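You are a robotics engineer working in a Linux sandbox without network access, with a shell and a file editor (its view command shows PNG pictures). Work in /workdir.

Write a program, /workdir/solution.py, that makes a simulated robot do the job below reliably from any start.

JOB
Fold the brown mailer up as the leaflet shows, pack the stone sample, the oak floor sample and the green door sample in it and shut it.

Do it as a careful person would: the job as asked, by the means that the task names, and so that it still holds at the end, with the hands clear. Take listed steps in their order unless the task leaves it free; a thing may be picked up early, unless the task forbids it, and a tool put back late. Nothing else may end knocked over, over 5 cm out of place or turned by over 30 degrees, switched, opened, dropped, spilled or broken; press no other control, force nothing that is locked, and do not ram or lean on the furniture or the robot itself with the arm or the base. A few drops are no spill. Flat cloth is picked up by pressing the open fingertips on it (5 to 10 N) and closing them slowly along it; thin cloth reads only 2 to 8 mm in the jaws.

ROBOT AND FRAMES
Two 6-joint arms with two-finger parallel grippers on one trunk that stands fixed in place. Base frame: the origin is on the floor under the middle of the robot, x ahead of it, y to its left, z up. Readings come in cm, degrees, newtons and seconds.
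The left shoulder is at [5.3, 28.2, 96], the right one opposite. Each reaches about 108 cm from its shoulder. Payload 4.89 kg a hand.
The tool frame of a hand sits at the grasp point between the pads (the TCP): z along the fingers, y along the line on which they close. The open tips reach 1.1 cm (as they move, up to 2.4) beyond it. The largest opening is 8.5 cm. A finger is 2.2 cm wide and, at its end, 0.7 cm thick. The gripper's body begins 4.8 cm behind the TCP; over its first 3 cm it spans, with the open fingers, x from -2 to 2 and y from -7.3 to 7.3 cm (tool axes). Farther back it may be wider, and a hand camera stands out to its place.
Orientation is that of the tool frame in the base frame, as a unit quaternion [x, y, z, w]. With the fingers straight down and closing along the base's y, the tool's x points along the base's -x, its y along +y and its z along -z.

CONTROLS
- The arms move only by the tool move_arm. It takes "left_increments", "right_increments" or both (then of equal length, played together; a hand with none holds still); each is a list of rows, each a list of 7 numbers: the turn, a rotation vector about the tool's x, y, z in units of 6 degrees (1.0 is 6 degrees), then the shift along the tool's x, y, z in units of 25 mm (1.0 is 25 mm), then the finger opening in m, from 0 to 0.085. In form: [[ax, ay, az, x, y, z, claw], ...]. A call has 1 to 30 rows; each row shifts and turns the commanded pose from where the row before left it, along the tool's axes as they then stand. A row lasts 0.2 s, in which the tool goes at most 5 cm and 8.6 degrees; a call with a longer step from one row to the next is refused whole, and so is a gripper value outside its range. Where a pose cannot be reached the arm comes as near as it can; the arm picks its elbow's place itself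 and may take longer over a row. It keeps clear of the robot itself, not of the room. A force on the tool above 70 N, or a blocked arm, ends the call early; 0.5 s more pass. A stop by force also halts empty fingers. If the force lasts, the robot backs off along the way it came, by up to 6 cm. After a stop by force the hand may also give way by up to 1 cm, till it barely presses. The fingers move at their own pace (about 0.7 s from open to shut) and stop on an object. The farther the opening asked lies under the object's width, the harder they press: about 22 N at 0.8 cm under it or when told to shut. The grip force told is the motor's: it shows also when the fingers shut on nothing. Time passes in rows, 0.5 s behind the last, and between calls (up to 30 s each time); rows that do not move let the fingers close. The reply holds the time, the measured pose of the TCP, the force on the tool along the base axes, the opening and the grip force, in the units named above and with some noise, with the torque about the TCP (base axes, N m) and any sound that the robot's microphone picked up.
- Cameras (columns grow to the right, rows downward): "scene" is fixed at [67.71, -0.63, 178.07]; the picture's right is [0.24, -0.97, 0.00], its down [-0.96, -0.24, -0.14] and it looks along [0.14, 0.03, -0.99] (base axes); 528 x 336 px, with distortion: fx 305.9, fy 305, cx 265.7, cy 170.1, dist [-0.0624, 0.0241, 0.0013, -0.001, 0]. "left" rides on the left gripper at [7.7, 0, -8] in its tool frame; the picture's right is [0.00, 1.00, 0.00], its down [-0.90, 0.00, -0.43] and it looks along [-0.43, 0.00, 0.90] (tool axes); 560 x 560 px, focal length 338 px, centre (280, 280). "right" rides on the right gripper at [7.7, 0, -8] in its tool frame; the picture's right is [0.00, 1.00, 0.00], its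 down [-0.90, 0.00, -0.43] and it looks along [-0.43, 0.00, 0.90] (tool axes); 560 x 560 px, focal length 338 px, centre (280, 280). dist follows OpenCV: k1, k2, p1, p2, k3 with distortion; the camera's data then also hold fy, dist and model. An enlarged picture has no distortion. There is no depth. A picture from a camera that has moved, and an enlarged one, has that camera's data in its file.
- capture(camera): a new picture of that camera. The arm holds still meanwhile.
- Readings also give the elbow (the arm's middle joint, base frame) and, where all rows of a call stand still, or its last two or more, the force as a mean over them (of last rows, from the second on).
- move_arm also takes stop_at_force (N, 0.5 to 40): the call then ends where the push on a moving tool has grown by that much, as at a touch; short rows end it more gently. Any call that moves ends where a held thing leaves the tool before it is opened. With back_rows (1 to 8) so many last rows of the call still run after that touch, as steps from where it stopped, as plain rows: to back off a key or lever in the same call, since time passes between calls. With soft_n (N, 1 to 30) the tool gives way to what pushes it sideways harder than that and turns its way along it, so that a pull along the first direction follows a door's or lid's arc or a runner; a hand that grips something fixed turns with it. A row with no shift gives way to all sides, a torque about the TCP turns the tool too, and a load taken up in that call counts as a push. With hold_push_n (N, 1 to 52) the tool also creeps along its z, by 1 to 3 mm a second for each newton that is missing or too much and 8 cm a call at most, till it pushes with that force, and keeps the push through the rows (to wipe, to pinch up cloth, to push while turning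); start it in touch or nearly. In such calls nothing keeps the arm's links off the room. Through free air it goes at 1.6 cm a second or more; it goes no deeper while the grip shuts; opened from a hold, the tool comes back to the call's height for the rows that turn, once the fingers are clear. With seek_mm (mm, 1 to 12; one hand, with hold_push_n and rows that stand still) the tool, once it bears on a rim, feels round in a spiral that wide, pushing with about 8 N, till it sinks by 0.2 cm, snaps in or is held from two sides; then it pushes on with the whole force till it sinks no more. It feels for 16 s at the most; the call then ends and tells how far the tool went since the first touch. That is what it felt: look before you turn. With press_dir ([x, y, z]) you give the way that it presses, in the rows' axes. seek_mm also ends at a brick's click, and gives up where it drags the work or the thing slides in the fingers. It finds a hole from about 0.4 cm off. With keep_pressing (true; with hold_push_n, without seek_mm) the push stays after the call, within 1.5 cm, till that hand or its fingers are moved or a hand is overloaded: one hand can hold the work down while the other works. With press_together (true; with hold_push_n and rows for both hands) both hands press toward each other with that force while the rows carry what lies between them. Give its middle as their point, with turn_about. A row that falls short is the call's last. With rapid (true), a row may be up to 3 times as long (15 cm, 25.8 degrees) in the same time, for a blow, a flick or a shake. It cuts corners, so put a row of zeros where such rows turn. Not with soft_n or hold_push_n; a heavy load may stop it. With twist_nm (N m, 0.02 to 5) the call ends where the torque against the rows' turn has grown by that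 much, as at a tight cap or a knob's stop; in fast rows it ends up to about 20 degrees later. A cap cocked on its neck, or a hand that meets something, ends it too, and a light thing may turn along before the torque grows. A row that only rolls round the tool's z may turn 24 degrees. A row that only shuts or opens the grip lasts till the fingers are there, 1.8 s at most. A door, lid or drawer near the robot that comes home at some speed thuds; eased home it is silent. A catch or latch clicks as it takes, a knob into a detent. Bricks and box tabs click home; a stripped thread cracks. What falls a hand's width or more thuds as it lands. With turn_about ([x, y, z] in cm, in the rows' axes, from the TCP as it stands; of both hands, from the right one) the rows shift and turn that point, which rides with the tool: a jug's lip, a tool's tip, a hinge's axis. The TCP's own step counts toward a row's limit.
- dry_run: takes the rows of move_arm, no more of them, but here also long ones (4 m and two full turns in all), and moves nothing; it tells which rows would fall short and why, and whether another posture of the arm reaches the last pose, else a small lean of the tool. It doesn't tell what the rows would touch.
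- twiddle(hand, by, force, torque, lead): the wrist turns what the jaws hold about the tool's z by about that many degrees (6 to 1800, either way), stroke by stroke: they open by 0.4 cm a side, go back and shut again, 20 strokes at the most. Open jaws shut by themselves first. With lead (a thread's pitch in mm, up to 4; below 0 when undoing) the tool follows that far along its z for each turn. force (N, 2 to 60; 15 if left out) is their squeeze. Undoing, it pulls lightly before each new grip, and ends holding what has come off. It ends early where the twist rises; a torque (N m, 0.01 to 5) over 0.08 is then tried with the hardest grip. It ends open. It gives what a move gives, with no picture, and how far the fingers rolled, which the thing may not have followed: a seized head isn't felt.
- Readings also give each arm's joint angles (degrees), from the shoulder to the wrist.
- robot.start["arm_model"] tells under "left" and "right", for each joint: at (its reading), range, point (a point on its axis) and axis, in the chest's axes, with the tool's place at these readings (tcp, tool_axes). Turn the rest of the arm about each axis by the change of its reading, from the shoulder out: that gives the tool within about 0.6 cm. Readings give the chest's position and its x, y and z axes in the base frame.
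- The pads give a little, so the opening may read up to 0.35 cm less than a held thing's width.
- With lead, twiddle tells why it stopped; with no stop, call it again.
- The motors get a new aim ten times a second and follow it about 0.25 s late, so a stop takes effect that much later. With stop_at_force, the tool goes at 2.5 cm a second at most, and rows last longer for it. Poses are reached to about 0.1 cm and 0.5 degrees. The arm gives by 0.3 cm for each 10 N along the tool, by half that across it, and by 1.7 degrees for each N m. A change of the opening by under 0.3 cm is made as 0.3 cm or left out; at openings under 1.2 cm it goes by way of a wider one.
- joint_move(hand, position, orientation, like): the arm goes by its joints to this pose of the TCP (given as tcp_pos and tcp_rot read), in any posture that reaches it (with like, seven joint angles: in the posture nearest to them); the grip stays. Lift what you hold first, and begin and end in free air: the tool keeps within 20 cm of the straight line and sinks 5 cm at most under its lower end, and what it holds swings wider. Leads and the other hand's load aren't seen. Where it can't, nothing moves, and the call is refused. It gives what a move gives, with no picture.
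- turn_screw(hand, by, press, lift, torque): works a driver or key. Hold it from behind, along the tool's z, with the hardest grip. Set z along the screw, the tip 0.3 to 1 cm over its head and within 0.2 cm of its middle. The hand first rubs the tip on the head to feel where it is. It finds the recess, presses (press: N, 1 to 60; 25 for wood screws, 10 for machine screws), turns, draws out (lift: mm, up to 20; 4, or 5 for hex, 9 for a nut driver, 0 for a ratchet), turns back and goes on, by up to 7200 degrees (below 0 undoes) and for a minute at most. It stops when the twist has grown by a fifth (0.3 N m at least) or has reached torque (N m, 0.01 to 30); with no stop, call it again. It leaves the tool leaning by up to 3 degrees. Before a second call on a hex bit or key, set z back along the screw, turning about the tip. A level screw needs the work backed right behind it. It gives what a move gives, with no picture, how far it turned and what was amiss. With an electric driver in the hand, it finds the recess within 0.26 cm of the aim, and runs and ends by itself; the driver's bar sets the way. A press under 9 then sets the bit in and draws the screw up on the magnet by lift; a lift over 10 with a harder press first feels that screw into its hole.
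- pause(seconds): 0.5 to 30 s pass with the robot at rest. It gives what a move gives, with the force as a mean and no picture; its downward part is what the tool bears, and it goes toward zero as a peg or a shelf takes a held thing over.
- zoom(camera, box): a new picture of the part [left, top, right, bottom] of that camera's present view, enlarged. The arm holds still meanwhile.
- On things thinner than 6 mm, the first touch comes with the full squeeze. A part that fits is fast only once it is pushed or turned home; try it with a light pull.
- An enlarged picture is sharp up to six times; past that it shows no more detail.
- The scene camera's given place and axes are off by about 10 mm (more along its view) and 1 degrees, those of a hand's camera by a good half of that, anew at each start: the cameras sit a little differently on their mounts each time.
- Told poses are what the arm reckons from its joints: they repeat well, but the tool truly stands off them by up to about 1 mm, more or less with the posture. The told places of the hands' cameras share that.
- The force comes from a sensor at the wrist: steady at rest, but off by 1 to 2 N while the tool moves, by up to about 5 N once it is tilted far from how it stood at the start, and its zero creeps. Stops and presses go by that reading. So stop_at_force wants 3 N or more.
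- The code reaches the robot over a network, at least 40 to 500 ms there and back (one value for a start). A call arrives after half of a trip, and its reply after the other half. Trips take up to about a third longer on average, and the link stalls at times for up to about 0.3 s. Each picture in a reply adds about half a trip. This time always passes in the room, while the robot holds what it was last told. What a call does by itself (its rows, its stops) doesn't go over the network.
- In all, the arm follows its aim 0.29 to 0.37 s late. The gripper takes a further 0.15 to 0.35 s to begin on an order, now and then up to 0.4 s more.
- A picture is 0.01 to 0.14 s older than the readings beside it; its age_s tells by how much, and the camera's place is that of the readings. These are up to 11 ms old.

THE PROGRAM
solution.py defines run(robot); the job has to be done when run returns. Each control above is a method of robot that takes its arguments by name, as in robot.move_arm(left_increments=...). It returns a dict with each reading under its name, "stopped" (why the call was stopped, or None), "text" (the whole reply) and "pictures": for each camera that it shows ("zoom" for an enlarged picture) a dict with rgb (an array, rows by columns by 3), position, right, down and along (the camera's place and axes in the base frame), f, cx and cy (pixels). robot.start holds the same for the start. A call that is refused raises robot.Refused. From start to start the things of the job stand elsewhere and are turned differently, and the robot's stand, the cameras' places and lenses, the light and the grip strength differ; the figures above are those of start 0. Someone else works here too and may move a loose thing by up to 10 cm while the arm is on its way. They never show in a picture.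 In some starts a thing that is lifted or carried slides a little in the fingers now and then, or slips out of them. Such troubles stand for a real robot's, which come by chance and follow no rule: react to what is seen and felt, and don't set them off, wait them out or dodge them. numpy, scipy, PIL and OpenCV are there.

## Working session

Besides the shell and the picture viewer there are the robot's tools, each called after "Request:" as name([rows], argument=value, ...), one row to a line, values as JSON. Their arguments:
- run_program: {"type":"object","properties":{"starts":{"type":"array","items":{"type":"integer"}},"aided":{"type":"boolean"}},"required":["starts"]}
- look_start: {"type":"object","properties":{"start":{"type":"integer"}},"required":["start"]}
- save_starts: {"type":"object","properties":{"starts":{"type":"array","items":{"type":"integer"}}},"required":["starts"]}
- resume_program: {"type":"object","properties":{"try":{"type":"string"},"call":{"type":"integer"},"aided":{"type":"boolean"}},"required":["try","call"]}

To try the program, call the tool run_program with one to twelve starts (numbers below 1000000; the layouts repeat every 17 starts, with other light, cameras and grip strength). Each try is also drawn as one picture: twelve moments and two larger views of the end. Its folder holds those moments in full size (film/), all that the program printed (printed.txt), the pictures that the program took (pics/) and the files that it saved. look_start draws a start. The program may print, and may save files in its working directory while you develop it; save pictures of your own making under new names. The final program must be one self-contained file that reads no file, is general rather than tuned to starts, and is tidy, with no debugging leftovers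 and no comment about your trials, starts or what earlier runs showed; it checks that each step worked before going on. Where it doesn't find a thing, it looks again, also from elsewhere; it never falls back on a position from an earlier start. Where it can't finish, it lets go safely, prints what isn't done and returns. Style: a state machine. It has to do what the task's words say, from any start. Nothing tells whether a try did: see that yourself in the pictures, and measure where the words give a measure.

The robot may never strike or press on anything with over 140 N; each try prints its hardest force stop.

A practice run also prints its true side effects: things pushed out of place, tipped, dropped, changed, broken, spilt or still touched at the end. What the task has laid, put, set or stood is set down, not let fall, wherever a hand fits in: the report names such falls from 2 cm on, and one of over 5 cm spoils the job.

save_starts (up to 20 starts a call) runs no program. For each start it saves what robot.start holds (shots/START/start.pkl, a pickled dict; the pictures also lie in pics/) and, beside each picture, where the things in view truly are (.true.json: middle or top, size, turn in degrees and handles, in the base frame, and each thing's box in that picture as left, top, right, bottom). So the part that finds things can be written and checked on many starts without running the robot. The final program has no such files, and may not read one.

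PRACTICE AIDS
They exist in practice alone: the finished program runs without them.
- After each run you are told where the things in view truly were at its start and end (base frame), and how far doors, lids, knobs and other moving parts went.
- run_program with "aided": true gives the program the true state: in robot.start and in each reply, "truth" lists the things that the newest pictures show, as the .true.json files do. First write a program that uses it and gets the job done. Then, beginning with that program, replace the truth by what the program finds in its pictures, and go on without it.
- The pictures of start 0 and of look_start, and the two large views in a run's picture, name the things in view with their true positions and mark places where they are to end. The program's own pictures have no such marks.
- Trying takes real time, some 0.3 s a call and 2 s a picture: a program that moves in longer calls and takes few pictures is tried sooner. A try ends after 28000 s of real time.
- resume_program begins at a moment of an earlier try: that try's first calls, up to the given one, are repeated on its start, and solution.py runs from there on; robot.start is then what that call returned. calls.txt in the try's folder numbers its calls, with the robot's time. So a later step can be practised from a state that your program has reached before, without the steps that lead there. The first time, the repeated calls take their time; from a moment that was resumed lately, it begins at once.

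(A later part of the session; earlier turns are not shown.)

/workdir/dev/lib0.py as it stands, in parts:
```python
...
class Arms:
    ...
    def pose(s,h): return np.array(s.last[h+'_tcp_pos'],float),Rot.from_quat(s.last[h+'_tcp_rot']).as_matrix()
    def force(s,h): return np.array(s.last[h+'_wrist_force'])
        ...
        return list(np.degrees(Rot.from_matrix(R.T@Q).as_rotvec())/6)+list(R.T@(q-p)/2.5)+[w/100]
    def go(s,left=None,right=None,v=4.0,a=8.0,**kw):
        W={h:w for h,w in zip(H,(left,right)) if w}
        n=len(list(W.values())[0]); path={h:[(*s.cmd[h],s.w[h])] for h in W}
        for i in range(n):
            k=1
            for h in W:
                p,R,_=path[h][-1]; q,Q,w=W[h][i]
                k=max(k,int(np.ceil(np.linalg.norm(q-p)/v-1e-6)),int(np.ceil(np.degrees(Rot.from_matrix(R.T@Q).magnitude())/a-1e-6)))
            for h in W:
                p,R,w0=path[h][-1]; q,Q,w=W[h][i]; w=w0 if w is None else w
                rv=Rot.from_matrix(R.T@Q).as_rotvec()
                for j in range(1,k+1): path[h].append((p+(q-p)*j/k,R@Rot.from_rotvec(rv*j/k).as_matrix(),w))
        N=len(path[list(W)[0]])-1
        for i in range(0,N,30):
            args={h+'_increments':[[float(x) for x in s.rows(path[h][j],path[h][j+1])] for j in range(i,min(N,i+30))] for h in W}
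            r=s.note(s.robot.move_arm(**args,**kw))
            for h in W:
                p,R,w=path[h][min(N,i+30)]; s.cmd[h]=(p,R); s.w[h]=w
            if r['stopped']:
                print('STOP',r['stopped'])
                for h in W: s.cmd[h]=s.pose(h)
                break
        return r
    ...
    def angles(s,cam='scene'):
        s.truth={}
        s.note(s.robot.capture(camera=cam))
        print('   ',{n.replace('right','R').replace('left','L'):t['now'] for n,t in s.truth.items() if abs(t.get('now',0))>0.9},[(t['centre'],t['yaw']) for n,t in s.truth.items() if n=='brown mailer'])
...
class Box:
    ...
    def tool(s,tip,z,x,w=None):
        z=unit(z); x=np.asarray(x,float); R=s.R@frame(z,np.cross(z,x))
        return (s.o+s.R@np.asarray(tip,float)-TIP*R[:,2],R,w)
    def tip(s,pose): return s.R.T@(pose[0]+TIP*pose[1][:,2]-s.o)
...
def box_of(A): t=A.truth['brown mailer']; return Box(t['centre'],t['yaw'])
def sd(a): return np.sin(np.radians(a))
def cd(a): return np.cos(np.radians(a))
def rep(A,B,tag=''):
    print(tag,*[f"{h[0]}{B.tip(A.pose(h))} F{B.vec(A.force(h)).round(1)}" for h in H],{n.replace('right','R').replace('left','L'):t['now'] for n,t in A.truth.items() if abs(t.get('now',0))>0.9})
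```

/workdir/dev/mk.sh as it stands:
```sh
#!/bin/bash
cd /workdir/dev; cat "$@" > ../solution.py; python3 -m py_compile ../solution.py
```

Request:
run_program(starts=[0], aided=true)

```text
start 0: the program ran to its end; ended at 60 s after 26 calls; force stops 0; side effects: mailer is still touched; picture: runs/005_start0/film.png
truly, at the start (base frame, cm): brown mailer middle [72.8, -2.3, 74.1], turned -83.0 degrees; stone sample middle [88.5, 26.2, 74.9], turned 67.0 degrees; brown mailer inside top [73.2, -2.3, 74.3], turned -83.0 degrees; oak floor sample middle [86.1, -29.5, 74.8], turned -157.0 degrees; green door sample middle [76.3, 27.8, 74.8], turned 8.0 degrees; brown mailer right front ear middle [65.2, -15.6, 74.1], turned to -0.0 degrees (shut 90.0, open 0.0); brown mailer right inner wall middle [75.2, -22.1, 74.1], turned to 0.0 degrees (shut 90.0, open 0.0); brown mailer right wall top middle [74.8, -18.7, 74.1], turned to 0.0 degrees (shut 90.0, open 0.0); brown mailer right outer wall middle [74.4, -15.2, 74.1], turned to 0.0 degrees (shut 90.0, open 0.0); brown mailer front wall middle [63.6, -3.4, 74.1], turned to 0.0 degrees (shut 90.0, open 0.0); brown mailer left inner wall middle [70.5, 17.4, 74.1], turned to 0.0 degrees (shut 90.0, open 0.0); brown mailer left front ear middle [62.3, 8.7, 74.1], turned to -0.0 degrees (shut 90.0, open 0.0); brown mailer right back ear middle [83.4, -13.4, 74.1], turned to 0.0 degrees (shut 90.0, open 0.0); brown mailer left wall top middle [70.9, 14.0, 74.1], turned to 0.0 degrees (shut 90.0, open 0.0); brown mailer left outer wall middle [71.3, 10.6, 74.1], turned to 0.0 degrees (shut 90.0, open 0.0); brown mailer back wall middle [82.1, -1.2, 74.1], turned to -0.0 degrees (shut 90.0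, open 0.0)
truly, at the end (base frame, cm): brown mailer middle [73.4, -2.1, 74.2], turned -83.0 degrees; stone sample middle [88.5, 26.2, 74.9], turned 67.0 degrees; brown mailer inside top [73.8, -2.1, 74.3], turned -83.0 degrees; oak floor sample middle [86.1, -29.5, 74.8], turned -157.0 degrees; green door sample middle [76.3, 27.8, 74.8], turned 8.0 degrees; brown mailer back wall middle [82.6, -0.9, 74.1], turned to -0.0 degrees (shut 90.0, open 0.0); brown mailer left outer wall middle [71.7, 10.8, 74.2], turned to 0.0 degrees (shut 90.0, open 0.0); brown mailer right front ear middle [65.9, -15.4, 74.2], turned to 0.0 degrees (shut 90.0, open 0.0); brown mailer front wall middle [64.2, -3.3, 74.2], turned to -0.0 degrees (shut 90.0, open 0.0); brown mailer left back ear middle [80.9, 11.2, 74.2], turned to 0.0 degrees (shut 90.0, open 0.0); brown mailer left wall top middle [71.3, 14.2, 74.2], turned to -0.0 degrees (shut 90.0, open 0.0); brown mailer left front ear middle [62.7, 8.9, 74.2], turned to 0.0 degrees (shut 90.0, open 0.0); brown mailer left inner wall middle [70.8, 17.6, 74.2], turned to -0.0 degrees (shut 90.0, open 0.0); brown mailer right outer wall middle [75.1, -15.0, 74.2], turned to -0.0 degrees (shut 90.0, open 0.0); brown mailer lid middle [91.7, 0.3, 74.2], turned to 0.0 degrees (shut 90.0, open 0.0); brown mailer right back ear middle [84.1, -13.1, 74.2], turned to 0.0 degrees (shut 90.0, open 0.0)
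truly, parts that move: brown mailer right front ear turns from 90 (shut) to 0 (open) degrees: -0 at the start, -0 to -0 on the way, 0 at the end; brown mailer right inner wall turns from 90 (shut) to 0 (open) degrees: 0 at the start, 0 to 0 on the way, 0 at the end; brown mailer right wall top turns from 90 (shut) to 0 (open) degrees: 0 at the start, 0 to 0 on the way, 0 at the end; brown mailer right outer wall turns from 90 (shut) to 0 (open) degrees: 0 at the start, 0 to 0 on the way, -0 at the end; brown mailer front wall turns from 90 (shut) to 0 (open) degrees: 0 at the start, 0 to 0 on the way, -0 at the end; brown mailer left inner wall turns from 90 (shut) to 0 (open) degrees: 0 at the start, 0 to 0 on the way, -0 at the end; brown mailer left front ear turns from 90 (shut) to 0 (open) degrees: -0 at the start, -0 to -0 on the way, 0 at the end; brown mailer right back ear turns from 90 (shut) to 0 (open) degrees: 0 at the start, 0 to 0 on the way, 0 at the end
STOP stopped in row 5 (left hand): the force on the tool changed by as much as was asked; the commanded pose now lies on the row's line, as far along as the tool got
 l[-3.02  1.99  0.59] F[-0.4  1.4  1.5] r[24.46 -0.08  0.99] F[ 0.4 -0.   0.9] {}
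 l[-2.98  2.01  0.5 ] F[-2.8 -0.2  7.3] r[24.46 -0.09  1.01] F[0.  0.  0.8] {}
STOP stopped in row 8 (right hand): the force on the tool changed by as much as was asked; the commanded pose now lies on the row's line, as far along as the tool got
 l[-2.99  1.98  0.59] F[0.2 2.  2.3] r[24.45 -0.09  0.  ] F[ 0.2 -0.3  1.6] {}
 l[-2.98  1.98  0.59] F[0.2 1.8 2.6] r[24.52 -0.01  0.02] F[-0.3  0.2  0.6] {}
STOP stopped in row 14 (right hand): the force on the tool changed by as much as was asked; the commanded pose now lies on the row's line, as far along as the tool got
 l[-3.06  1.98  0.57] F[-0.3  1.6  0.8] r[23.42  0.02  0.05] F[0.3 0.1 0.2] {}
 l[-3.06  1.98  0.58] F[-0.1  1.5  0.5] r[23.32  0.01  0.04] F[0.3 0.3 0.3] {}
5 l[-3.06  1.98  0.58] F[-0.2  1.6  0.2] r[23.33 -0.01  0.53] F[-0.  -0.3  0.6] {}
10 l[-3.06  1.98  0.58] F[-0.   1.5  0.3] r[23.25 -0.    1.08] F[-0.2 -0.1  0.2] {}
20 l[-3.06  1.98  0.58] F[-0.3  1.2  0.3] r[22.96 -0.06  2.14] F[0.3 0.2 0.9] {}
30 l[-3.05  1.98  0.58] F[-0.   1.4  0.2] r[22.45  0.    3.19] F[ 0.9 -0.1  0.7] {}
45 l[-3.06  1.98  0.58] F[-0.4  1.5  0.2] r[21.49  0.01  4.49] F[ 0.9 -0.2  0.4] {}
60 l[-3.05  1.98  0.58] F[0.1 1.5 0.4] r[20.12  0.01  5.51] F[ 0.5 -0.5  1. ] {}
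 l[-3.06  1.98  0.58] F[-0.2  1.6  0.4] r[26.94 -0.01  6.39] F[-0.8 -0.4  0.4] {}
    {} [([72.9, -2.2, 74.1], -83.0)]
 l[-3.05  1.98  0.59] F[-0.6  1.1  0.3] r[  7.02 -14.03  -0.02] F[0.1 0.2 0.3] {}
 l[-3.06  1.98  0.58] F[-0.9  1.1  0.4] r[  7.02 -12.49  -0.01] F[ 0.9 -0.5  0.9] {}
 l[-3.06  1.98  0.58] F[-0.7  1.   0.1] r[  7.03 -12.43  -0.01] F[ 0.4 -1.1  0.9] {}
5 l[-3.06  1.98  0.58] F[-0.8  1.   0.4] r[  7.02 -12.4    0.51] F[0.4 0.1 0.7] {}
10 l[-3.06  1.98  0.58] F[-0.7  1.2  0.3] r[  7.01 -12.35   1.01] F[-0.3 -0.2  0.8] {}
20 l[-3.06  1.98  0.58] F[-0.6  1.   0.3] r[  7.12 -12.02   2.14] F[-0.2 -0.5  0.9] {}
30 l[-3.06  1.98  0.58] F[-0.7  1.1  0.5] r[  7.02 -11.6    3.09] F[ 0.4 -1.1  0. ] {}
45 l[-3.06  1.98  0.58] F[-0.5  1.1  0.5] r[  6.99 -10.56   4.47] F[ 0.2 -0.5  0.5] {}
 l[-3.06  1.98  0.58] F[-0.6  1.   0.2] r[  7.02 -13.94   4.46] F[ 0.3 -0.7  0.4] {}
    {} [([73.4, -2.1, 74.2], -83.0)]
```

```bash
cd /workdir; cat > dev/e2.py <<'E'
def run(robot):
    A=Arms(robot); B=box_of(A)
    zl=[sd(30),0,-cd(30)]
    L=lambda x,y,z:B.tool([x,y,z],zl,[0,-1,0],0)
    dn=[0,0,-1]
    R=lambda x,y,z:B.tool([x,y,z],dn,[1,0,0],0)
    A.go(left=[L(-3,2,10),L(-3,2,1.)],right=[R(24.5,0,10),R(24.5,0,1)])
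    pd=A.cmd['left'][1].T@-Z
    A.go(left=[L(-3,2,1.)]*3,hold_push_n=20,keep_pressing=True,press_dir=pd.tolist()); rep(A,B)
    A.go(right=[R(24.5,0,-.5)],v=.2,stop_at_force=3); rep(A,B)
    z=B.tip(A.pose('right'))[2]+.05
    A.go(right=[R(24.5,0,z)]); rep(A,B)
    A.go(right=[R(22.5,0,z)],v=.1,stop_at_force=3); rep(A,B)
    x=B.tip(A.pose('right'))[0]-.15
    A.go(right=[R(x,0,z)]); rep(A,B)
    for a in (5,10,20,30,45,60):
        A.go(right=[R(x-6.3*(1-cd(a)),0,z+6.3*sd(a))],v=.3); rep(A,B,a)
    A.go(right=[R(27,0,z+6.3)],v=1); rep(A,B)
    robot.pause(seconds=10); A.angles()
    # front wall
    R=lambda x,y,z:B.tool([x,y,z],dn,[0,-1,0],0)
    A.go(right=[R(25,-14,10),R(7,-14,10),R(7,-14,z)]); rep(A,B)
    A.go(right=[R(7,-12.5,z)],v=.1,stop_at_force=3); rep(A,B)
    y=B.tip(A.pose('right'))[1]+.15
    A.go(right=[R(7,y,z)]); rep(A,B)
    for a in (5,10,20,30,45):
        A.go(right=[R(7,y+6.3*(1-cd(a)),z+6.3*sd(a))],v=.3); rep(A,B,a)
    A.go(right=[R(7,-14,z+6.3*sd(45))],v=1); rep(A,B)
    A.angles()
E
dev/mk.sh lib0.py e2.py
```

```text
(no output)
```

Request:
run_program(starts=[0], aided=true)

```text
start 0: the program ran to its end; ended at 56 s after 25 calls; force stops 0; side effects: mailer is still touched; picture: runs/006_start0/film.png
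truly, at the start (base frame, cm): brown mailer middle [72.8, -2.3, 74.1], turned -83.0 degrees; stone sample middle [88.5, 26.2, 74.9], turned 67.0 degrees; brown mailer inside top [73.2, -2.3, 74.3], turned -83.0 degrees; oak floor sample middle [86.1, -29.5, 74.8], turned -157.0 degrees; green door sample middle [76.3, 27.8, 74.8], turned 8.0 degrees; brown mailer right front ear middle [65.2, -15.6, 74.1], turned to -0.0 degrees (shut 90.0, open 0.0); brown mailer right inner wall middle [75.2, -22.1, 74.1], turned to 0.0 degrees (shut 90.0, open 0.0); brown mailer right wall top middle [74.8, -18.7, 74.1], turned to 0.0 degrees (shut 90.0, open 0.0); brown mailer right outer wall middle [74.4, -15.2, 74.1], turned to 0.0 degrees (shut 90.0, open 0.0); brown mailer front wall middle [63.6, -3.4, 74.1], turned to 0.0 degrees (shut 90.0, open 0.0); brown mailer left inner wall middle [70.5, 17.4, 74.1], turned to 0.0 degrees (shut 90.0, open 0.0); brown mailer left front ear middle [62.3, 8.7, 74.1], turned to -0.0 degrees (shut 90.0, open 0.0); brown mailer right back ear middle [83.4, -13.4, 74.1], turned to 0.0 degrees (shut 90.0, open 0.0); brown mailer left wall top middle [70.9, 14.0, 74.1], turned to 0.0 degrees (shut 90.0, open 0.0); brown mailer left outer wall middle [71.3, 10.6, 74.1], turned to 0.0 degrees (shut 90.0, open 0.0); brown mailer back wall middle [82.1, -1.2, 74.1], turned to -0.0 degrees (shut 90.0, open 0.0)
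truly, at the end (base frame, cm): brown mailer middle [73.0, -2.4, 74.1], turned -83.0 degrees; stone sample middle [88.5, 26.2, 74.9], turned 67.0 degrees; brown mailer inside top [73.4, -2.3, 74.3], turned -83.0 degrees; oak floor sample middle [86.1, -29.5, 74.8], turned -157.0 degrees; green door sample middle [76.3, 27.8, 74.8], turned 8.0 degrees; brown mailer back wall middle [82.2, -1.2, 74.2], turned to 0.0 degrees (shut 90.0, open 0.0); brown mailer left outer wall middle [71.4, 10.6, 74.2], turned to 0.0 degrees (shut 90.0, open 0.0); brown mailer right front ear middle [65.4, -15.6, 74.2], turned to 0.0 degrees (shut 90.0, open 0.0); brown mailer front wall middle [63.8, -3.5, 74.2], turned to 0.7 degrees (shut 90.0, open 0.0); brown mailer left back ear middle [80.6, 10.9, 74.2], turned to 0.0 degrees (shut 90.0, open 0.0); brown mailer left wall top middle [71.0, 14.0, 74.2], turned to -0.0 degrees (shut 90.0, open 0.0); brown mailer left front ear middle [62.4, 8.7, 74.2], turned to 0.0 degrees (shut 90.0, open 0.0); brown mailer left inner wall middle [70.5, 17.4, 74.2], turned to -0.0 degrees (shut 90.0, open 0.0); brown mailer right outer wall middle [74.6, -15.3, 74.2], turned to 0.0 degrees (shut 90.0, open 0.0); brown mailer lid middle [91.3, -0.1, 74.2], turned to -0.0 degrees (shut 90.0, open 0.0); brown mailer left lid wing middle [90.0, 10.9, 74.2], turned to 0.0 degrees (shut 90.0, open 0.0)
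truly, parts that move: brown mailer right front ear turns from 90 (shut) to 0 (open) degrees: -0 at the start, -0 to -0 on the way, 0 at the end; brown mailer right inner wall turns from 90 (shut) to 0 (open) degrees: 0 at the start, 0 to 41.7 on the way, 16.1 at the end; brown mailer right wall top turns from 90 (shut) to 0 (open) degrees: 0 at the start, 0 to 19.8 on the way, 5.1 at the end; brown mailer right outer wall turns from 90 (shut) to 0 (open) degrees: 0 at the start, 0 to 3.7 on the way, 0 at the end; brown mailer front wall turns from 90 (shut) to 0 (open) degrees: 0 at the start, 0 to 3.6 on the way, 0.7 at the end; brown mailer left inner wall turns from 90 (shut) to 0 (open) degrees: 0 at the start, 0 to 0 on the way, -0 at the end; brown mailer left front ear turns from 90 (shut) to 0 (open) degrees: -0 at the start, -0 to -0 on the way, 0 at the end; brown mailer right back ear turns from 90 (shut) to 0 (open) degrees: 0 at the start, 0 to 0 on the way, 0 at the end
as the tool got
 l[-2.96  2.07  0.45] F[-3.3 -5.2 21.3] r[24.   -0.02  0.07] F[0.8 0.5 0.7] {}
 l[-2.96  2.08  0.45] F[-3.3 -4.8 20.9] r[23.99 -0.03  0.05] F[ 3.5 -1.   1.6] {}
5 l[-2.96  2.08  0.45] F[-3.7 -5.2 21.4] r[23.95 -0.02  0.53] F[ 5.5 -1.1  0.8] {'R outer wall': 1.7}
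10 l[-2.96  2.08  0.45] F[-3.4 -4.9 21.1] r[23.94 -0.02  1.05] F[ 5.3 -0.6  0.4] {'R inner wall': 1.6, 'R wall top': 1.9, 'R outer wall': 2.8}
20 l[-2.96  2.09  0.45] F[-3.3 -4.7 21. ] r[23.74 -0.02  2.22] F[ 5.9 -0.8  1.9] {'R inner wall': 5.9, 'R wall top': 6.2, 'R outer wall': 3.7}
30 l[-2.96  2.09  0.45] F[-3.4 -4.5 20.9] r[23.3  -0.01  3.19] F[ 7.8 -1.4  1.6] {'R inner wall': 12.8, 'R wall top': 12.9, 'R outer wall': 1.7}
45 l[-2.96  2.09  0.45] F[-3.3 -4.5 20.7] r[22.21  0.01  4.61] F[ 5.8 -0.7  2.7] {'R inner wall': 25.3, 'R wall top': 19.8}
60 l[-2.96  2.1   0.45] F[-3.3 -4.3 20.8] r[20.85  0.03  5.66] F[ 5.7 -1.6  5.2] {'R inner wall': 41.7, 'R wall top': 19.8}
 l[-2.96  2.1   0.45] F[-4.  -4.5 21.3] r[26.91 -0.03  6.39] F[-0.7  0.2  0.2] {'R inner wall': 16.1, 'R wall top': 5.1}
    {'R inner wall': 16.1, 'R wall top': 5.1} [([72.9, -2.3, 74.1], -83.0)]
 l[-2.95  2.12  0.45] F[-2.9 -4.4 21.3] r[  7.01 -14.07   0.03] F[ 0.5 -0.3  0.5] {'R inner wall': 16.1, 'R wall top': 5.1}
STOP stopped in row 8 (right hand): the force on the tool changed by as much as was asked; the commanded pose now lies on the row's line, as far along as the tool got
 l[-2.94  2.11  0.47] F[-2.7 -3.4 20.5] r[  7.   -13.53   0.09] F[ 0.6 -0.4  0.1] {'R inner wall': 16.1, 'R wall top': 5.1}
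 l[-2.95  2.13  0.47] F[-2.6 -3.  20.6] r[  6.96 -13.45   0.01] F[ 1.5 -4.5  2.3] {'R inner wall': 16.1, 'R wall top': 5.1}
5 l[-2.93  2.15  0.47] F[-2.5 -2.5 20.8] r[  7.01 -13.43   0.42] F[ 1.4 -4.3 -0.6] {'R inner wall': 16.1, 'front wall': 3.6, 'R wall top': 5.1}
10 l[-2.94  2.17  0.47] F[-2.5 -2.  20.6] r[  6.96 -13.24   1.03] F[ 0.1 -0.2  0.7] {'R inner wall': 16.1, 'R wall top': 5.1}
20 l[-2.94  2.17  0.47] F[-2.5 -1.9 20.5] r[  7.01 -13.     2.14] F[ 0.5 -0.3  0.3] {'R inner wall': 16.1, 'R wall top': 5.1}
30 l[-2.94  2.17  0.47] F[-2.4 -2.  20.7] r[  6.99 -12.46   3.17] F[-0.3 -0.1  0.8] {'R inner wall': 16.1, 'R wall top': 5.1}
45 l[-2.94  2.17  0.47] F[-2.2 -2.  20.5] r[  7.05 -11.48   4.46] F[0.1 0.1 1. ] {'R inner wall': 16.1, 'R wall top': 5.1}
 l[-2.94  2.17  0.47] F[-2.3 -1.8 20.7] r[  7.   -13.94   4.5 ] F[ 0.4 -0.2  0.6] {'R inner wall': 16.1, 'R wall top': 5.1}
    {} [([73.0, -2.4, 74.1], -83.0)]
```

```bash
cd /workdir; cat > dev/e2.py <<'E'
def run(robot):
    A=Arms(robot); B=box_of(A)
    zl=[sd(30),0,-cd(30)]
    L=lambda x,y,z:B.tool([x,y,z],zl,[0,-1,0],0)
    dn=[0,0,-1]
    R=lambda x,y,z:B.tool([x,y,z],dn,[0,-1,0],0)
    A.go(left=[L(-6,3,10),L(-6,3,1.)],right=[R(5,-14.5,10),R(5,-14.5,1)])
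    pd=A.cmd['left'][1].T@-Z
    A.go(left=[L(-6,3,1.)]*3,hold_push_n=20,keep_pressing=True,press_dir=pd.tolist())
    z=0.03
    A.go(right=[R(5,-14.5,z)])
    A.go(right=[R(5,-12.5,z)],v=.1,stop_at_force=3); rep(A,B)
    y=B.tip(A.pose('right'))[1]+.2
    A.go(right=[R(5,y,z)]); rep(A,B)
    A.go(right=[R(5,y+6.3*(1-cd(a))+.2*min(1,a/20),z+6.3*sd(a)) for a in range(5,41,5)],v=.5); rep(A,B)
    def back():
        p=B.tip(A.cmd['right']); 
        A.go(right=[R(5,p[1],max(p[2],4.5)),R(5,-9,7),R(5,-14,7)] if p[1]>-7 else [R(5,-14,p[2])],v=1.5); rep(A,B,'  back')
    back()
    for th in (60,90,90,110,130,150,165,178):
        if th<=90: way=[R(5,-14,2.5),R(5,-6.15-1.25-6.25*cd(th),2.5)]
        else: way=[R(5,-14,3.5),R(5,-7.3,3.5)]+[R(5,-6.15-1.1-4*cd(a)-.15*sd(a),.15+4*sd(a)-.15*cd(a)) for a in list(range(90,th,10))+[th]]
        A.go(right=way,v=1); rep(A,B,th)
        back()
    robot.pause(seconds=30); A.angles()
E
dev/mk.sh lib0.py e2.py; sed -i "s/print('STOP',r\['stopped'\])/print('STOP',r['stopped'][:70])/" dev/lib0.py solution.py
```

```text
(no output)
```

Request:
run_program(starts=[0], aided=true)

```text
start 0: the program ran to its end; ended at 97 s after 25 calls; force stops 0; side effects: mailer is still touched; picture: runs/007_start0/film.png
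truly, at the start (base frame, cm): brown mailer middle [72.8, -2.3, 74.1], turned -83.0 degrees; stone sample middle [88.5, 26.2, 74.9], turned 67.0 degrees; brown mailer inside top [73.2, -2.3, 74.3], turned -83.0 degrees; oak floor sample middle [86.1, -29.5, 74.8], turned -157.0 degrees; green door sample middle [76.3, 27.8, 74.8], turned 8.0 degrees; brown mailer right front ear middle [65.2, -15.6, 74.1], turned to -0.0 degrees (shut 90.0, open 0.0); brown mailer right inner wall middle [75.2, -22.1, 74.1], turned to 0.0 degrees (shut 90.0, open 0.0); brown mailer right wall top middle [74.8, -18.7, 74.1], turned to 0.0 degrees (shut 90.0, open 0.0); brown mailer right outer wall middle [74.4, -15.2, 74.1], turned to 0.0 degrees (shut 90.0, open 0.0); brown mailer front wall middle [63.6, -3.4, 74.1], turned to 0.0 degrees (shut 90.0, open 0.0); brown mailer left inner wall middle [70.5, 17.4, 74.1], turned to 0.0 degrees (shut 90.0, open 0.0); brown mailer left front ear middle [62.3, 8.7, 74.1], turned to -0.0 degrees (shut 90.0, open 0.0); brown mailer right back ear middle [83.4, -13.4, 74.1], turned to 0.0 degrees (shut 90.0, open 0.0); brown mailer left wall top middle [70.9, 14.0, 74.1], turned to 0.0 degrees (shut 90.0, open 0.0); brown mailer left outer wall middle [71.3, 10.6, 74.1], turned to 0.0 degrees (shut 90.0, open 0.0); brown mailer back wall middle [82.1, -1.2, 74.1], turned to -0.0 degrees (shut 90.0, open 0.0)
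truly, at the end (base frame, cm): brown mailer middle [73.0, -2.4, 74.1], turned -83.0 degrees; stone sample middle [88.5, 26.2, 74.9], turned 67.0 degrees; brown mailer inside top [73.4, -2.3, 74.3], turned -83.0 degrees; oak floor sample middle [86.1, -29.5, 74.8], turned -157.0 degrees; green door sample middle [76.3, 27.8, 74.8], turned 8.0 degrees; brown mailer left outer wall middle [71.4, 10.5, 74.2], turned to 0.0 degrees (shut 90.0, open 0.0); brown mailer left back ear middle [80.6, 10.9, 74.2], turned to 0.0 degrees (shut 90.0, open 0.0); brown mailer back wall middle [82.2, -1.2, 74.1], turned to 0.0 degrees (shut 90.0, open 0.0); brown mailer left wall top middle [70.9, 14.0, 74.2], turned to -0.0 degrees (shut 90.0, open 0.0); brown mailer front wall middle [63.8, -3.5, 74.2], turned to 0.8 degrees (shut 90.0, open 0.0); brown mailer right front ear middle [65.4, -15.6, 74.2], turned to 0.0 degrees (shut 90.0, open 0.0); brown mailer left inner wall middle [70.5, 17.4, 74.2], turned to -0.0 degrees (shut 90.0, open 0.0); brown mailer left front ear middle [62.4, 8.6, 74.2], turned to 0.0 degrees (shut 90.0, open 0.0); brown mailer left lid wing middle [90.0, 10.9, 74.2], turned to 0.0 degrees (shut 90.0, open 0.0); brown mailer lid middle [91.3, -0.1, 74.1], turned to -0.0 degrees (shut 90.0, open 0.0); brown mailer right outer wall middle [74.6, -15.3, 74.2], turned to -0.0 degrees (shut 90.0, open 0.0)
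truly, parts that move: brown mailer right front ear turns from 90 (shut) to 0 (open) degrees: -0 at the start, -0 to -0 on the way, 0 at the end; brown mailer right inner wall turns from 90 (shut) to 0 (open) degrees: 0 at the start, 0 to 0 on the way, 0 at the end; brown mailer right wall top turns from 90 (shut) to 0 (open) degrees: 0 at the start, 0 to 0 on the way, -0 at the end; brown mailer right outer wall turns from 90 (shut) to 0 (open) degrees: 0 at the start, 0 to 0 on the way, -0 at the end; brown mailer front wall turns from 90 (shut) to 0 (open) degrees: 0 at the start, 0 to 0.8 on the way, 0.8 at the end; brown mailer left inner wall turns from 90 (shut) to 0 (open) degrees: 0 at the start, 0 to 0 on the way, -0 at the end; brown mailer left front ear turns from 90 (shut) to 0 (open) degrees: -0 at the start, -0 to -0 on the way, 0 at the end; brown mailer right back ear turns from 90 (shut) to 0 (open) degrees: 0 at the start, 0 to 0 on the way, 0 at the end
STOP stopped in row 13 (right hand): the force on the tool changed by as mu
 l[-5.98  3.05  0.45] F[-1.9 -3.1 19.3] r[  4.97 -13.57   0.16] F[-0.  -0.4  0.6] {}
 l[-5.99  3.09  0.45] F[-0.8 -0.2 18.6] r[  4.97 -13.44  -0.03] F[ 1.2 -4.3  2.6] {}
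 l[-5.99  3.07  0.44] F[-1.4  0.2 18.8] r[  4.97 -11.66   3.99] F[0.6 0.  0.3] {}
  back l[-5.99  3.07  0.44] F[-1.6  0.5 18.4] r[  4.93 -13.95   4.05] F[0.4 0.2 0.6] {}
60 l[-5.99  3.07  0.44] F[-1.5 -0.5 19.2] r[  4.96 -10.49   2.39] F[-0.2 -0.1  1.1] {}
  back l[-5.99  3.07  0.44] F[-2.  -0.6 20.6] r[  4.99 -13.93   2.42] F[-0.3  0.2  1.3] {}
90 l[-5.99  3.08  0.43] F[-2.  -1.5 21.4] r[ 4.94 -7.41  2.41] F[ 0.1 -0.4  0.2] {}
  back l[-5.99  3.08  0.43] F[-2.  -1.1 20.8] r[  4.95 -13.97   2.48] F[ 0.5 -0.3  0.9] {}
90 l[-5.99  3.08  0.43] F[-1.5 -1.3 21.1] r[ 4.89 -7.37  2.39] F[-0.9  0.2  1.5] {}
  back l[-5.99  3.08  0.43] F[-1.8 -0.7 20.6] r[  4.98 -13.95   2.42] F[ 0.5 -0.3  0.9] {}
110 l[-5.99  3.08  0.43] F[-1.6 -1.6 21.6] r[ 4.97 -6.    3.88] F[-0.  -0.4  0.8] {}
  back l[-5.99  3.09  0.43] F[-1.5 -0.4 20.6] r[  4.93 -13.92   6.91] F[0.1 0.1 1.2] {}
130 l[-5.99  3.09  0.43] F[-1.7 -1.2 21.4] r[ 4.95 -4.7   3.24] F[ 0.2 -0.7  1.1] {}
  back l[-5.98  3.09  0.43] F[-1.4 -0.5 20.7] r[  5.   -13.95   6.97] F[ 0.3 -0.   0.2] {}
150 l[-5.97  3.09  0.43] F[-1.7 -1.1 21.4] r[ 4.96 -3.74  2.18] F[ 0.3 -0.6  1.4] {}
  back l[-5.98  3.09  0.43] F[-1.5 -0.5 20.7] r[  4.93 -13.87   6.93] F[-0.2  0.   0.7] {}
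165 l[-5.97  3.1   0.43] F[-1.5 -1.1 21.5] r[ 4.91 -3.25  1.24] F[ 0.4 -0.5  0.9] {}
  back l[-5.97  3.1   0.43] F[-1.4 -0.1 20.5] r[  4.96 -13.84   6.88] F[ 1.  -0.6  0.3] {}
178 l[-5.97  3.1   0.43] F[-1.4 -0.4 21.1] r[ 4.94 -3.1   0.35] F[-0.5 -0.2  1.2] {}
  back l[-5.97  3.1   0.43] F[-1.3 -0.5 21.1] r[  4.93 -13.81   6.86] F[ 0.3 -0.   0.9] {}
    {} [([73.0, -2.4, 74.1], -83.0)]
```

```bash
cd /workdir; cat > dev/e2.py <<'E'
def run(robot):
    A=Arms(robot); A.angles('right'); A.angles('scene'); B=box_of(A)
    zl=[sd(30),0,-cd(30)]
    L=lambda x,y,z:B.tool([x,y,z],zl,[0,-1,0],0)
    dn=[0,0,-1]
    R=lambda x,y,z:B.tool([x,y,z],dn,[0,-1,0],0)
    A.go(left=[L(-6,3,10),L(-6,3,1.)],right=[R(5,-14.5,10),R(5,-14.5,1)])
    pd=A.cmd['left'][1].T@-Z
    A.go(left=[L(-6,3,1.)]*3,hold_push_n=25,keep_pressing=True,press_dir=pd.tolist())
    A.go(right=[R(5,-14.5,-.5)],v=.2,stop_at_force=3); rep(A,B)
    z=B.tip(A.pose('right'))[2]+.03
    A.go(right=[R(5,-14.5,z)])
    A.go(right=[R(5,-12.5,z)],v=.1,stop_at_force=3); rep(A,B)
    y=B.tip(A.pose('right'))[1]+.4
    A.go(right=[R(5,y,z)]); rep(A,B)
    for a in (2,4,8,12,20,30,40):
        A.go(right=[R(5,y+6.3*(1-cd(a))+.1*min(1,a/20),z+6.3*sd(a))],v=.3); rep(A,B,a)
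    def back():
        p=B.tip(A.cmd['right']); 
        A.go(right=[R(5,p[1],max(p[2],4.5)),R(5,-9,7),R(5,-14,7)] if p[1]>-7 else [R(5,-14,p[2])],v=1.5); rep(A,B,'  back')
    back()
    for th in (60,90,90,110,130,150,165,178):
        if th<=90: way=[R(5,-14,.3),R(5,-12,.3),R(5,-10,2),R(5,-6.15-1.25-6.25*cd(th),2.5)]
        else: way=[R(5,-14,3.5),R(5,-7.3,3.5)]+[R(5,-6.15-1.1-4*cd(a)-.15*sd(a),.15+4*sd(a)-.15*cd(a)) for a in list(range(90,th,10))+[th]]
        A.go(right=way,v=1); rep(A,B,th)
        back()
    robot.pause(seconds=30); A.angles()
E
sed -i "s/print(tag,\*\[f\"{h\[0\]}{B.tip(A.pose(h))} F{B.vec(A.force(h)).round(1)}\" for h in H\]/print(tag,*[f\"{h[0]}{B.tip(A.pose(h))} F{B.vec(A.force(h)).round(1)}\" for h in SHOW]/; s/^TIP=2.3/TIP=2.3; SHOW=['right']/" dev/lib0.py; dev/mk.sh lib0.py e2.py
```

```text
(no output)
```

Request:
run_program(starts=[1], aided=true)

```text
start 1: the program ran to its end; ended at 106 s after 34 calls; force stops 0; side effects: mailer is still touched; picture: runs/008_start1/film.png
truly, at the start (base frame, cm): brown mailer middle [76.2, -2.9, 74.1], turned -113.0 degrees; stone sample middle [63.9, 22.8, 74.9], turned -173.0 degrees; brown mailer inside top [76.6, -3.1, 74.3], turned -113.0 degrees; oak floor sample middle [81.3, -29.1, 74.8], turned 57.0 degrees; green door sample middle [74.0, 27.2, 74.8], turned -114.0 degrees; brown mailer right front ear middle [63.0, -10.7, 74.1], turned to -0.0 degrees (shut 90.0, open 0.0); brown mailer right inner wall middle [68.6, -21.3, 74.1], turned to 0.0 degrees (shut 90.0, open 0.0); brown mailer right wall top middle [69.9, -18.2, 74.1], turned to 0.0 degrees (shut 90.0, open 0.0); brown mailer right outer wall middle [71.2, -14.9, 74.1], turned to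 0.0 degrees (shut 90.0, open 0.0); brown mailer front wall middle [67.7, 0.6, 74.1], turned to 0.0 degrees (shut 90.0, open 0.0); brown mailer right back ear middle [80.0, -17.8, 74.1], turned to 0.0 degrees (shut 90.0, open 0.0); brown mailer left front ear middle [72.5, 11.9, 74.1], turned to -0.0 degrees (shut 90.0, open 0.0); brown mailer left inner wall middle [83.9, 15.4, 74.1], turned to 0.0 degrees (shut 90.0, open 0.0); brown mailer back wall middle [84.8, -6.5, 74.1], turned to -0.0 degrees (shut 90.0, open 0.0); brown mailer left wall top middle [82.6, 12.3, 74.1], turned to 0.0 degrees (shut 90.0, open 0.0); brown mailer left outer wall middle [81.2, 9.1, 74.1], turned to 0.0 degrees (shut 90.0, open 0.0)
truly, at the end (base frame, cm): brown mailer middle [77.6, -3.4, 74.1], turned -107.0 degrees; stone sample middle [63.9, 22.8, 74.9], turned -173.0 degrees; brown mailer inside top [78.0, -3.5, 74.3], turned -107.0 degrees; oak floor sample middle [81.3, -29.1, 74.8], turned 57.0 degrees; green door sample middle [74.0, 27.2, 74.8], turned -114.0 degrees; brown mailer left outer wall middle [81.4, 9.1, 74.2], turned to 0.0 degrees (shut 90.0, open 0.0); brown mailer left back ear middle [90.0, 5.7, 74.2], turned to 0.0 degrees (shut 90.0, open 0.0); brown mailer back wall middle [86.6, -6.1, 74.2], turned to 0.0 degrees (shut 90.0, open 0.0); brown mailer left wall top middle [82.4, 12.4, 74.2], turned to -0.0 degrees (shut 90.0, open 0.0); brown mailer front wall middle [68.8, -0.7, 74.2], turned to 1.2 degrees (shut 90.0, open 0.0); brown mailer left front ear middle [72.4, 11.0, 74.2], turned to 0.1 degrees (shut 90.0, open 0.0); brown mailer left inner wall middle [83.4, 15.7, 74.2], turned to -0.0 degrees (shut 90.0, open 0.0); brown mailer right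 front ear middle [65.3, -12.4, 74.2], turned to 0.0 degrees (shut 90.0, open 0.0); brown mailer left lid wing middle [98.6, 1.8, 74.2], turned to 0.0 degrees (shut 90.0, open 0.0); brown mailer lid middle [95.3, -8.7, 74.2], turned to -0.0 degrees (shut 90.0, open 0.0); brown mailer right outer wall middle [73.9, -15.8, 74.2], turned to 0.1 degrees (shut 90.0, open 0.0)
truly, parts that move: brown mailer right front ear turns from 90 (shut) to 0 (open) degrees: -0 at the start, -0 to -0 on the way, 0 at the end; brown mailer right inner wall turns from 90 (shut) to 0 (open) degrees: 0 at the start, 0 to 0 on the way, -0 at the end; brown mailer right wall top turns from 90 (shut) to 0 (open) degrees: 0 at the start, 0 to 0 on the way, 0 at the end; brown mailer right outer wall turns from 90 (shut) to 0 (open) degrees: 0 at the start, 0 to 0.1 on the way, 0.1 at the end; brown mailer front wall turns from 90 (shut) to 0 (open) degrees: 0 at the start, 0 to 3.6 on the way, 1.2 at the end; brown mailer right back ear turns from 90 (shut) to 0 (open) degrees: 0 at the start, 0 to 0 on the way, 0 at the end; brown mailer left front ear turns from 90 (shut) to 0 (open) degrees: -0 at the start, -0 to 0.1 on the way, 0.1 at the end; brown mailer left inner wall turns from 90 (shut) to 0 (open) degrees: 0 at the start, 0 to 0 on the way, -0 at the end
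    {} [([76.2, -2.9, 74.1], -113.0)]
    {} [([76.2, -2.9, 74.1], -113.0)]
STOP stopped in row 7 (right hand): the force on the tool changed by as muc
 r[  5.03 -14.62   0.14] F[-0.1  0.2  0.4] {}
STOP stopped in row 12 (right hand): the force on the tool changed by as mu
 r[  5.02 -13.56   0.15] F[-0.6  0.2  0.1] {}
 r[  5.01 -13.31   0.11] F[ 1.5 -5.   0.3] {}
2 r[  5.01 -13.29   0.3 ] F[ 1.3 -4.8 -1. ] {'front wall': 1.6}
4 r[  5.04 -13.25   0.5 ] F[ 1.1 -4.4 -1.4] {'front wall': 3.6}
8 r[  4.98 -13.02   1.01] F[ 0.1 -0.4 -0.9] {}
12 r[  5.   -12.92   1.48] F[-0.7 -0.2 -0.4] {}
20 r[  5.   -12.57   2.23] F[-0.2 -0.2 -0.6] {}
30 r[  5.02 -12.12   3.26] F[ 0.1  0.1 -0.5] {}
40 r[  4.96 -11.47   4.09] F[-0.2  0.1 -0.7] {}
  back r[  4.94 -13.85   4.12] F[-0.3  0.2 -0.3] {}
60 r[  4.98 -10.37   2.42] F[ 0.3  0.1 -0.6] {}
  back r[  5.   -13.88   2.43] F[-0.1  0.4  0. ] {}
90 r[ 4.94 -7.19  2.47] F[ 0.3 -0.7 -0.6] {'front wall': 1.0}
  back r[  4.94 -13.83   2.5 ] F[-0.2  0.1  0. ] {'front wall': 1.0}
90 r[ 4.95 -7.21  2.45] F[-0.2  0.  -0.2] {'front wall': 1.2}
  back r[  4.97 -13.87   2.43] F[-0.5  0.9 -0.3] {'front wall': 1.2}
110 r[ 4.97 -5.88  3.96] F[ 0.1 -0.9  0.2] {'front wall': 1.2}
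  back r[  4.91 -13.83   6.94] F[0.1 0.2 0. ] {'front wall': 1.2}
130 r[ 4.95 -4.59  3.22] F[-0.1 -0.3 -0.4] {'front wall': 1.2}
  back r[  4.99 -13.78   6.93] F[-0.   0.1  0. ] {'front wall': 1.2}
150 r[ 5.   -3.57  2.2 ] F[-0.4 -0.2  0.1] {'front wall': 1.2}
  back r[  4.97 -13.77   6.89] F[0.6 0.4 0. ] {'front wall': 1.2}
165 r[ 5.03 -3.14  1.17] F[-0.  -0.4  0.2] {'front wall': 1.2}
  back r[  4.96 -13.66   6.87] F[-0.3  1.   0.4] {'front wall': 1.2}
178 r[ 5.02 -2.89  0.41] F[ 0.3 -1.3  2.2] {'front wall': 1.2}
  back r[  4.98 -13.68   6.86] F[-0.3 -0.  -0.3] {'front wall': 1.2}
    {'front wall': 1.2} [([77.6, -3.4, 74.1], -107.0)]
```

```bash
cd /workdir; sed -i 's/L(-6,3,/L(3,5,/g; s/R(5,/R(3,/g' dev/e2.py; python3 - <<'E'
s=open('/workdir/dev/lib0.py').read()
s=s.replace("        n=len(list(W.values())[0]); path=","        for h in W:\n            if free and np.linalg.norm(s.force(h))<3.5: s.cmd[h]=s.pose(h)\n        n=len(list(W.values())[0]); path=").replace("a=8.0,**kw","a=8.0,free=True,**kw")
open('/workdir/dev/lib0.py','w').write(s)
E
dev/mk.sh lib0.py e2.py
```

```text
(no output)
```

Request:
run_program(starts=[1], aided=true)

```text
start 1: the program ran to its end; ended at 105 s after 34 calls; force stops 0; side effects: mailer is still touched; picture: runs/009_start1/film.png
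truly, at the start (base frame, cm): brown mailer middle [76.2, -2.9, 74.1], turned -113.0 degrees; stone sample middle [63.9, 22.8, 74.9], turned -173.0 degrees; brown mailer inside top [76.6, -3.1, 74.3], turned -113.0 degrees; oak floor sample middle [81.3, -29.1, 74.8], turned 57.0 degrees; green door sample middle [74.0, 27.2, 74.8], turned -114.0 degrees; brown mailer right front ear middle [63.0, -10.7, 74.1], turned to -0.0 degrees (shut 90.0, open 0.0); brown mailer right inner wall middle [68.6, -21.3, 74.1], turned to 0.0 degrees (shut 90.0, open 0.0); brown mailer right wall top middle [69.9, -18.2, 74.1], turned to 0.0 degrees (shut 90.0, open 0.0); brown mailer right outer wall middle [71.2, -14.9, 74.1], turned to 0.0 degrees (shut 90.0, open 0.0); brown mailer front wall middle [67.7, 0.6, 74.1], turned to 0.0 degrees (shut 90.0, open 0.0); brown mailer right back ear middle [80.0, -17.8, 74.1], turned to 0.0 degrees (shut 90.0, open 0.0); brown mailer left front ear middle [72.5, 11.9, 74.1], turned to -0.0 degrees (shut 90.0, open 0.0); brown mailer left inner wall middle [83.9, 15.4, 74.1], turned to 0.0 degrees (shut 90.0, open 0.0); brown mailer back wall middle [84.8, -6.5, 74.1], turned to -0.0 degrees (shut 90.0, open 0.0); brown mailer left wall top middle [82.6, 12.3, 74.1], turned to 0.0 degrees (shut 90.0, open 0.0); brown mailer left outer wall middle [81.2, 9.1, 74.1], turned to 0.0 degrees (shut 90.0, open 0.0)
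truly, at the end (base frame, cm): brown mailer middle [77.9, -3.7, 74.1], turned -112.0 degrees; stone sample middle [63.9, 22.8, 74.9], turned -173.0 degrees; brown mailer inside top [78.3, -3.8, 74.3], turned -112.0 degrees; oak floor sample middle [81.3, -29.1, 74.8], turned 57.0 degrees; green door sample middle [74.0, 27.2, 74.8], turned -114.0 degrees; brown mailer back wall middle [86.5, -7.2, 74.2], turned to 0.0 degrees (shut 90.0, open 0.0); brown mailer front wall middle [69.3, -0.2, 74.2], turned to 0.3 degrees (shut 90.0, open 0.0); brown mailer right outer wall middle [73.0, -15.7, 74.2], turned to 0.0 degrees (shut 90.0, open 0.0); brown mailer right back ear middle [81.8, -18.5, 74.2], turned to 0.1 degrees (shut 90.0, open 0.0); brown mailer right front ear middle [64.8, -11.5, 74.2], turned to -0.0 degrees (shut 90.0, open 0.0); brown mailer left back ear middle [91.1, 4.2, 74.2], turned to 0.1 degrees (shut 90.0, open 0.0); brown mailer left outer wall middle [82.9, 8.4, 74.2], turned to 0.1 degrees (shut 90.0, open 0.0); brown mailer lid middle [95.0, -10.7, 74.2], turned to -0.0 degrees (shut 90.0, open 0.0); brown mailer right wall top middle [71.7, -18.9, 74.2], turned to 0.0 degrees (shut 90.0, open 0.0); brown mailer right lid wing middle [90.9, -20.9, 74.2], turned to 0.0 degrees (shut 90.0, open 0.0); brown mailer left wall top middle [84.2, 11.6, 74.2], turned to -0.0 degrees (shut 90.0, open 0.0)
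truly, parts that move: brown mailer right front ear turns from 90 (shut) to 0 (open) degrees: -0 at the start, -0 to -0 on the way, -0 at the end; brown mailer right inner wall turns from 90 (shut) to 0 (open) degrees: 0 at the start, 0 to 0 on the way, 0 at the end; brown mailer right wall top turns from 90 (shut) to 0 (open) degrees: 0 at the start, 0 to 0 on the way, 0 at the end; brown mailer right outer wall turns from 90 (shut) to 0 (open) degrees: 0 at the start, 0 to 0.1 on the way, 0 at the end; brown mailer front wall turns from 90 (shut) to 0 (open) degrees: 0 at the start, 0 to 0.3 on the way, 0.3 at the end; brown mailer right back ear turns from 90 (shut) to 0 (open) degrees: 0 at the start, 0 to 0.1 on the way, 0.1 at the end; brown mailer left front ear turns from 90 (shut) to 0 (open) degrees: -0 at the start, -0 to -0 on the way, 0 at the end; brown mailer left inner wall turns from 90 (shut) to 0 (open) degrees: 0 at the start, 0 to 0 on the way, 0 at the end
    {} [([76.2, -2.9, 74.1], -113.0)]
    {} [([76.2, -2.9, 74.1], -113.0)]
STOP stopped in row 7 (right hand): the force on the tool changed by as muc
 r[  3.01 -14.52   0.11] F[-0.   1.1  2. ] {}
STOP stopped in row 4 (right hand): the force on the tool changed by as muc
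 r[  2.96 -14.36   0.1 ] F[-0.1 -0.1  0.2] {}
 r[  3.02 -13.94   0.14] F[-0.4 -0.2 -0.1] {}
2 r[  2.96 -13.99   0.37] F[ 0.  -0.1 -0.5] {}
4 r[  3.06 -13.9    0.54] F[ 0.2 -0.  -0.3] {}
8 r[  2.98 -13.83   1.08] F[ 0.3  0.  -0.8] {}
12 r[  3.09 -13.74   1.46] F[ 0.  -0.3 -0.6] {}
20 r[  2.95 -13.54   2.34] F[ 0.1  0.2 -0.9] {}
30 r[  2.97 -13.04   3.19] F[ 0.3  0.  -0.8] {}
40 r[  3.03 -12.37   4.2 ] F[-0.  -0.2 -0.7] {}
  back r[  2.96 -13.95   4.19] F[0.2 0.1 0. ] {}
60 r[  3.02 -10.51   2.47] F[ 0.4 -0.1 -0.5] {}
  back r[  2.97 -14.03   2.55] F[-0.1 -0.3 -0.4] {}
90 r[ 2.99 -7.3   2.52] F[-0.4 -0.8 -0.3] {}
  back r[  3.07 -14.09   2.39] F[-0.2  0.7 -0.7] {}
90 r[ 2.96 -7.38  2.6 ] F[-0.7 -0.4 -0.1] {}
  back r[  2.99 -13.98   2.46] F[-0.1 -0.  -0.1] {}
110 r[ 2.97 -5.91  3.97] F[ 0.3 -0.2  0.1] {}
  back r[  2.97 -14.08   7.  ] F[ 0.  -0.3  0. ] {}
130 r[ 2.75 -5.09  3.7 ] F[ -1.5 -14.    9.4] {}
  back r[  3.05 -13.95   6.89] F[0.4 0.6 0.5] {}
150 r[ 2.99 -3.8   2.74] F[ 5.6 -5.   7.8] {}
  back r[  2.93 -13.92   7.03] F[-0.5 -0.2 -0.2] {}
165 r[ 3.09 -3.34  2.05] F[ 7.7 -5.9 13.8] {}
  back r[  3.08 -13.95   7.01] F[-0.3  0.1  0.1] {}
178 r[ 2.88 -3.14  1.49] F[10.6 -7.5 20.3] {}
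  back r[  2.99 -14.01   6.97] F[-0.7  0.   0.3] {}
    {} [([77.9, -3.7, 74.1], -112.0)]
```

```bash
cd /workdir; cat > dev/e2.py <<'E'
def run(robot):
    A=Arms(robot); A.angles('scene'); B=box_of(A)
    zl=[sd(30),0,-cd(30)]
    L=lambda x,y,z:B.tool([x,y,z],zl,[0,-1,0],0)
    dn=[0,0,-1]
    R=lambda x,y,z:B.tool([x,y,z],dn,[0,-1,0],0)
    A.go(left=[L(3,11,10),L(3,11,1.)],right=[R(3,-14.2,10),R(3,-14.2,1)])
    pd=A.cmd['left'][1].T@-Z
    A.go(left=[L(3,11,1.)]*3,hold_push_n=25,keep_pressing=True,press_dir=pd.tolist())
    A.go(right=[R(3,-14.2,-.5)],v=.2,stop_at_force=4); rep(A,B)
    z=B.tip(A.pose('right'))[2]+.05
    A.go(right=[R(3,-14.2,z)]*2); rep(A,B)
    A.go(right=[R(3,-14.2,z)]*5,hold_push_n=10,press_dir=[-1,0,0]); rep(A,B)
    for a0,a in zip((0,4,8,12,20,30),(4,8,12,20,30,40)):
        A.cmd['right']=A.pose('right'); p=B.tip(A.cmd['right'])
        A.go(right=[R(3,p[1]+6.3*(cd(a0)-cd(a)),p[2]+6.3*(sd(a)-sd(a0)))],v=.2,hold_push_n=10,press_dir=[-cd(a0),0,sd(a0)]); rep(A,B,a)
    def back():
        p=B.tip(A.pose('right')); 
        A.go(right=[R(3,p[1],max(p[2],4.5)),R(3,-9,7),R(3,-14,7)] if p[1]>-7 else [R(3,-14.5,p[2])],v=1.5); rep(A,B,'  back')
    back()
    if A.truth['front wall']['now']<5: return
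    for th in (60,90,90,110,130,150,165,178):
        if th<=90: way=[R(3,-14,.3),R(3,-12,.3),R(3,-10,2),R(3,-6.15-1.25-6.25*cd(th),2.5)]
        else: way=[R(3,-14,3.5),R(3,-7.3,3.5)]+[R(3,-6.15-1.1-4*cd(a)-.15*sd(a),.15+4*sd(a)-.15*cd(a)) for a in list(range(90,th,10))+[th]]
        A.go(right=way,v=1); rep(A,B,th)
        back()
    robot.pause(seconds=30); A.angles()
E
dev/mk.sh lib0.py e2.py
```

```text
(no output)
```

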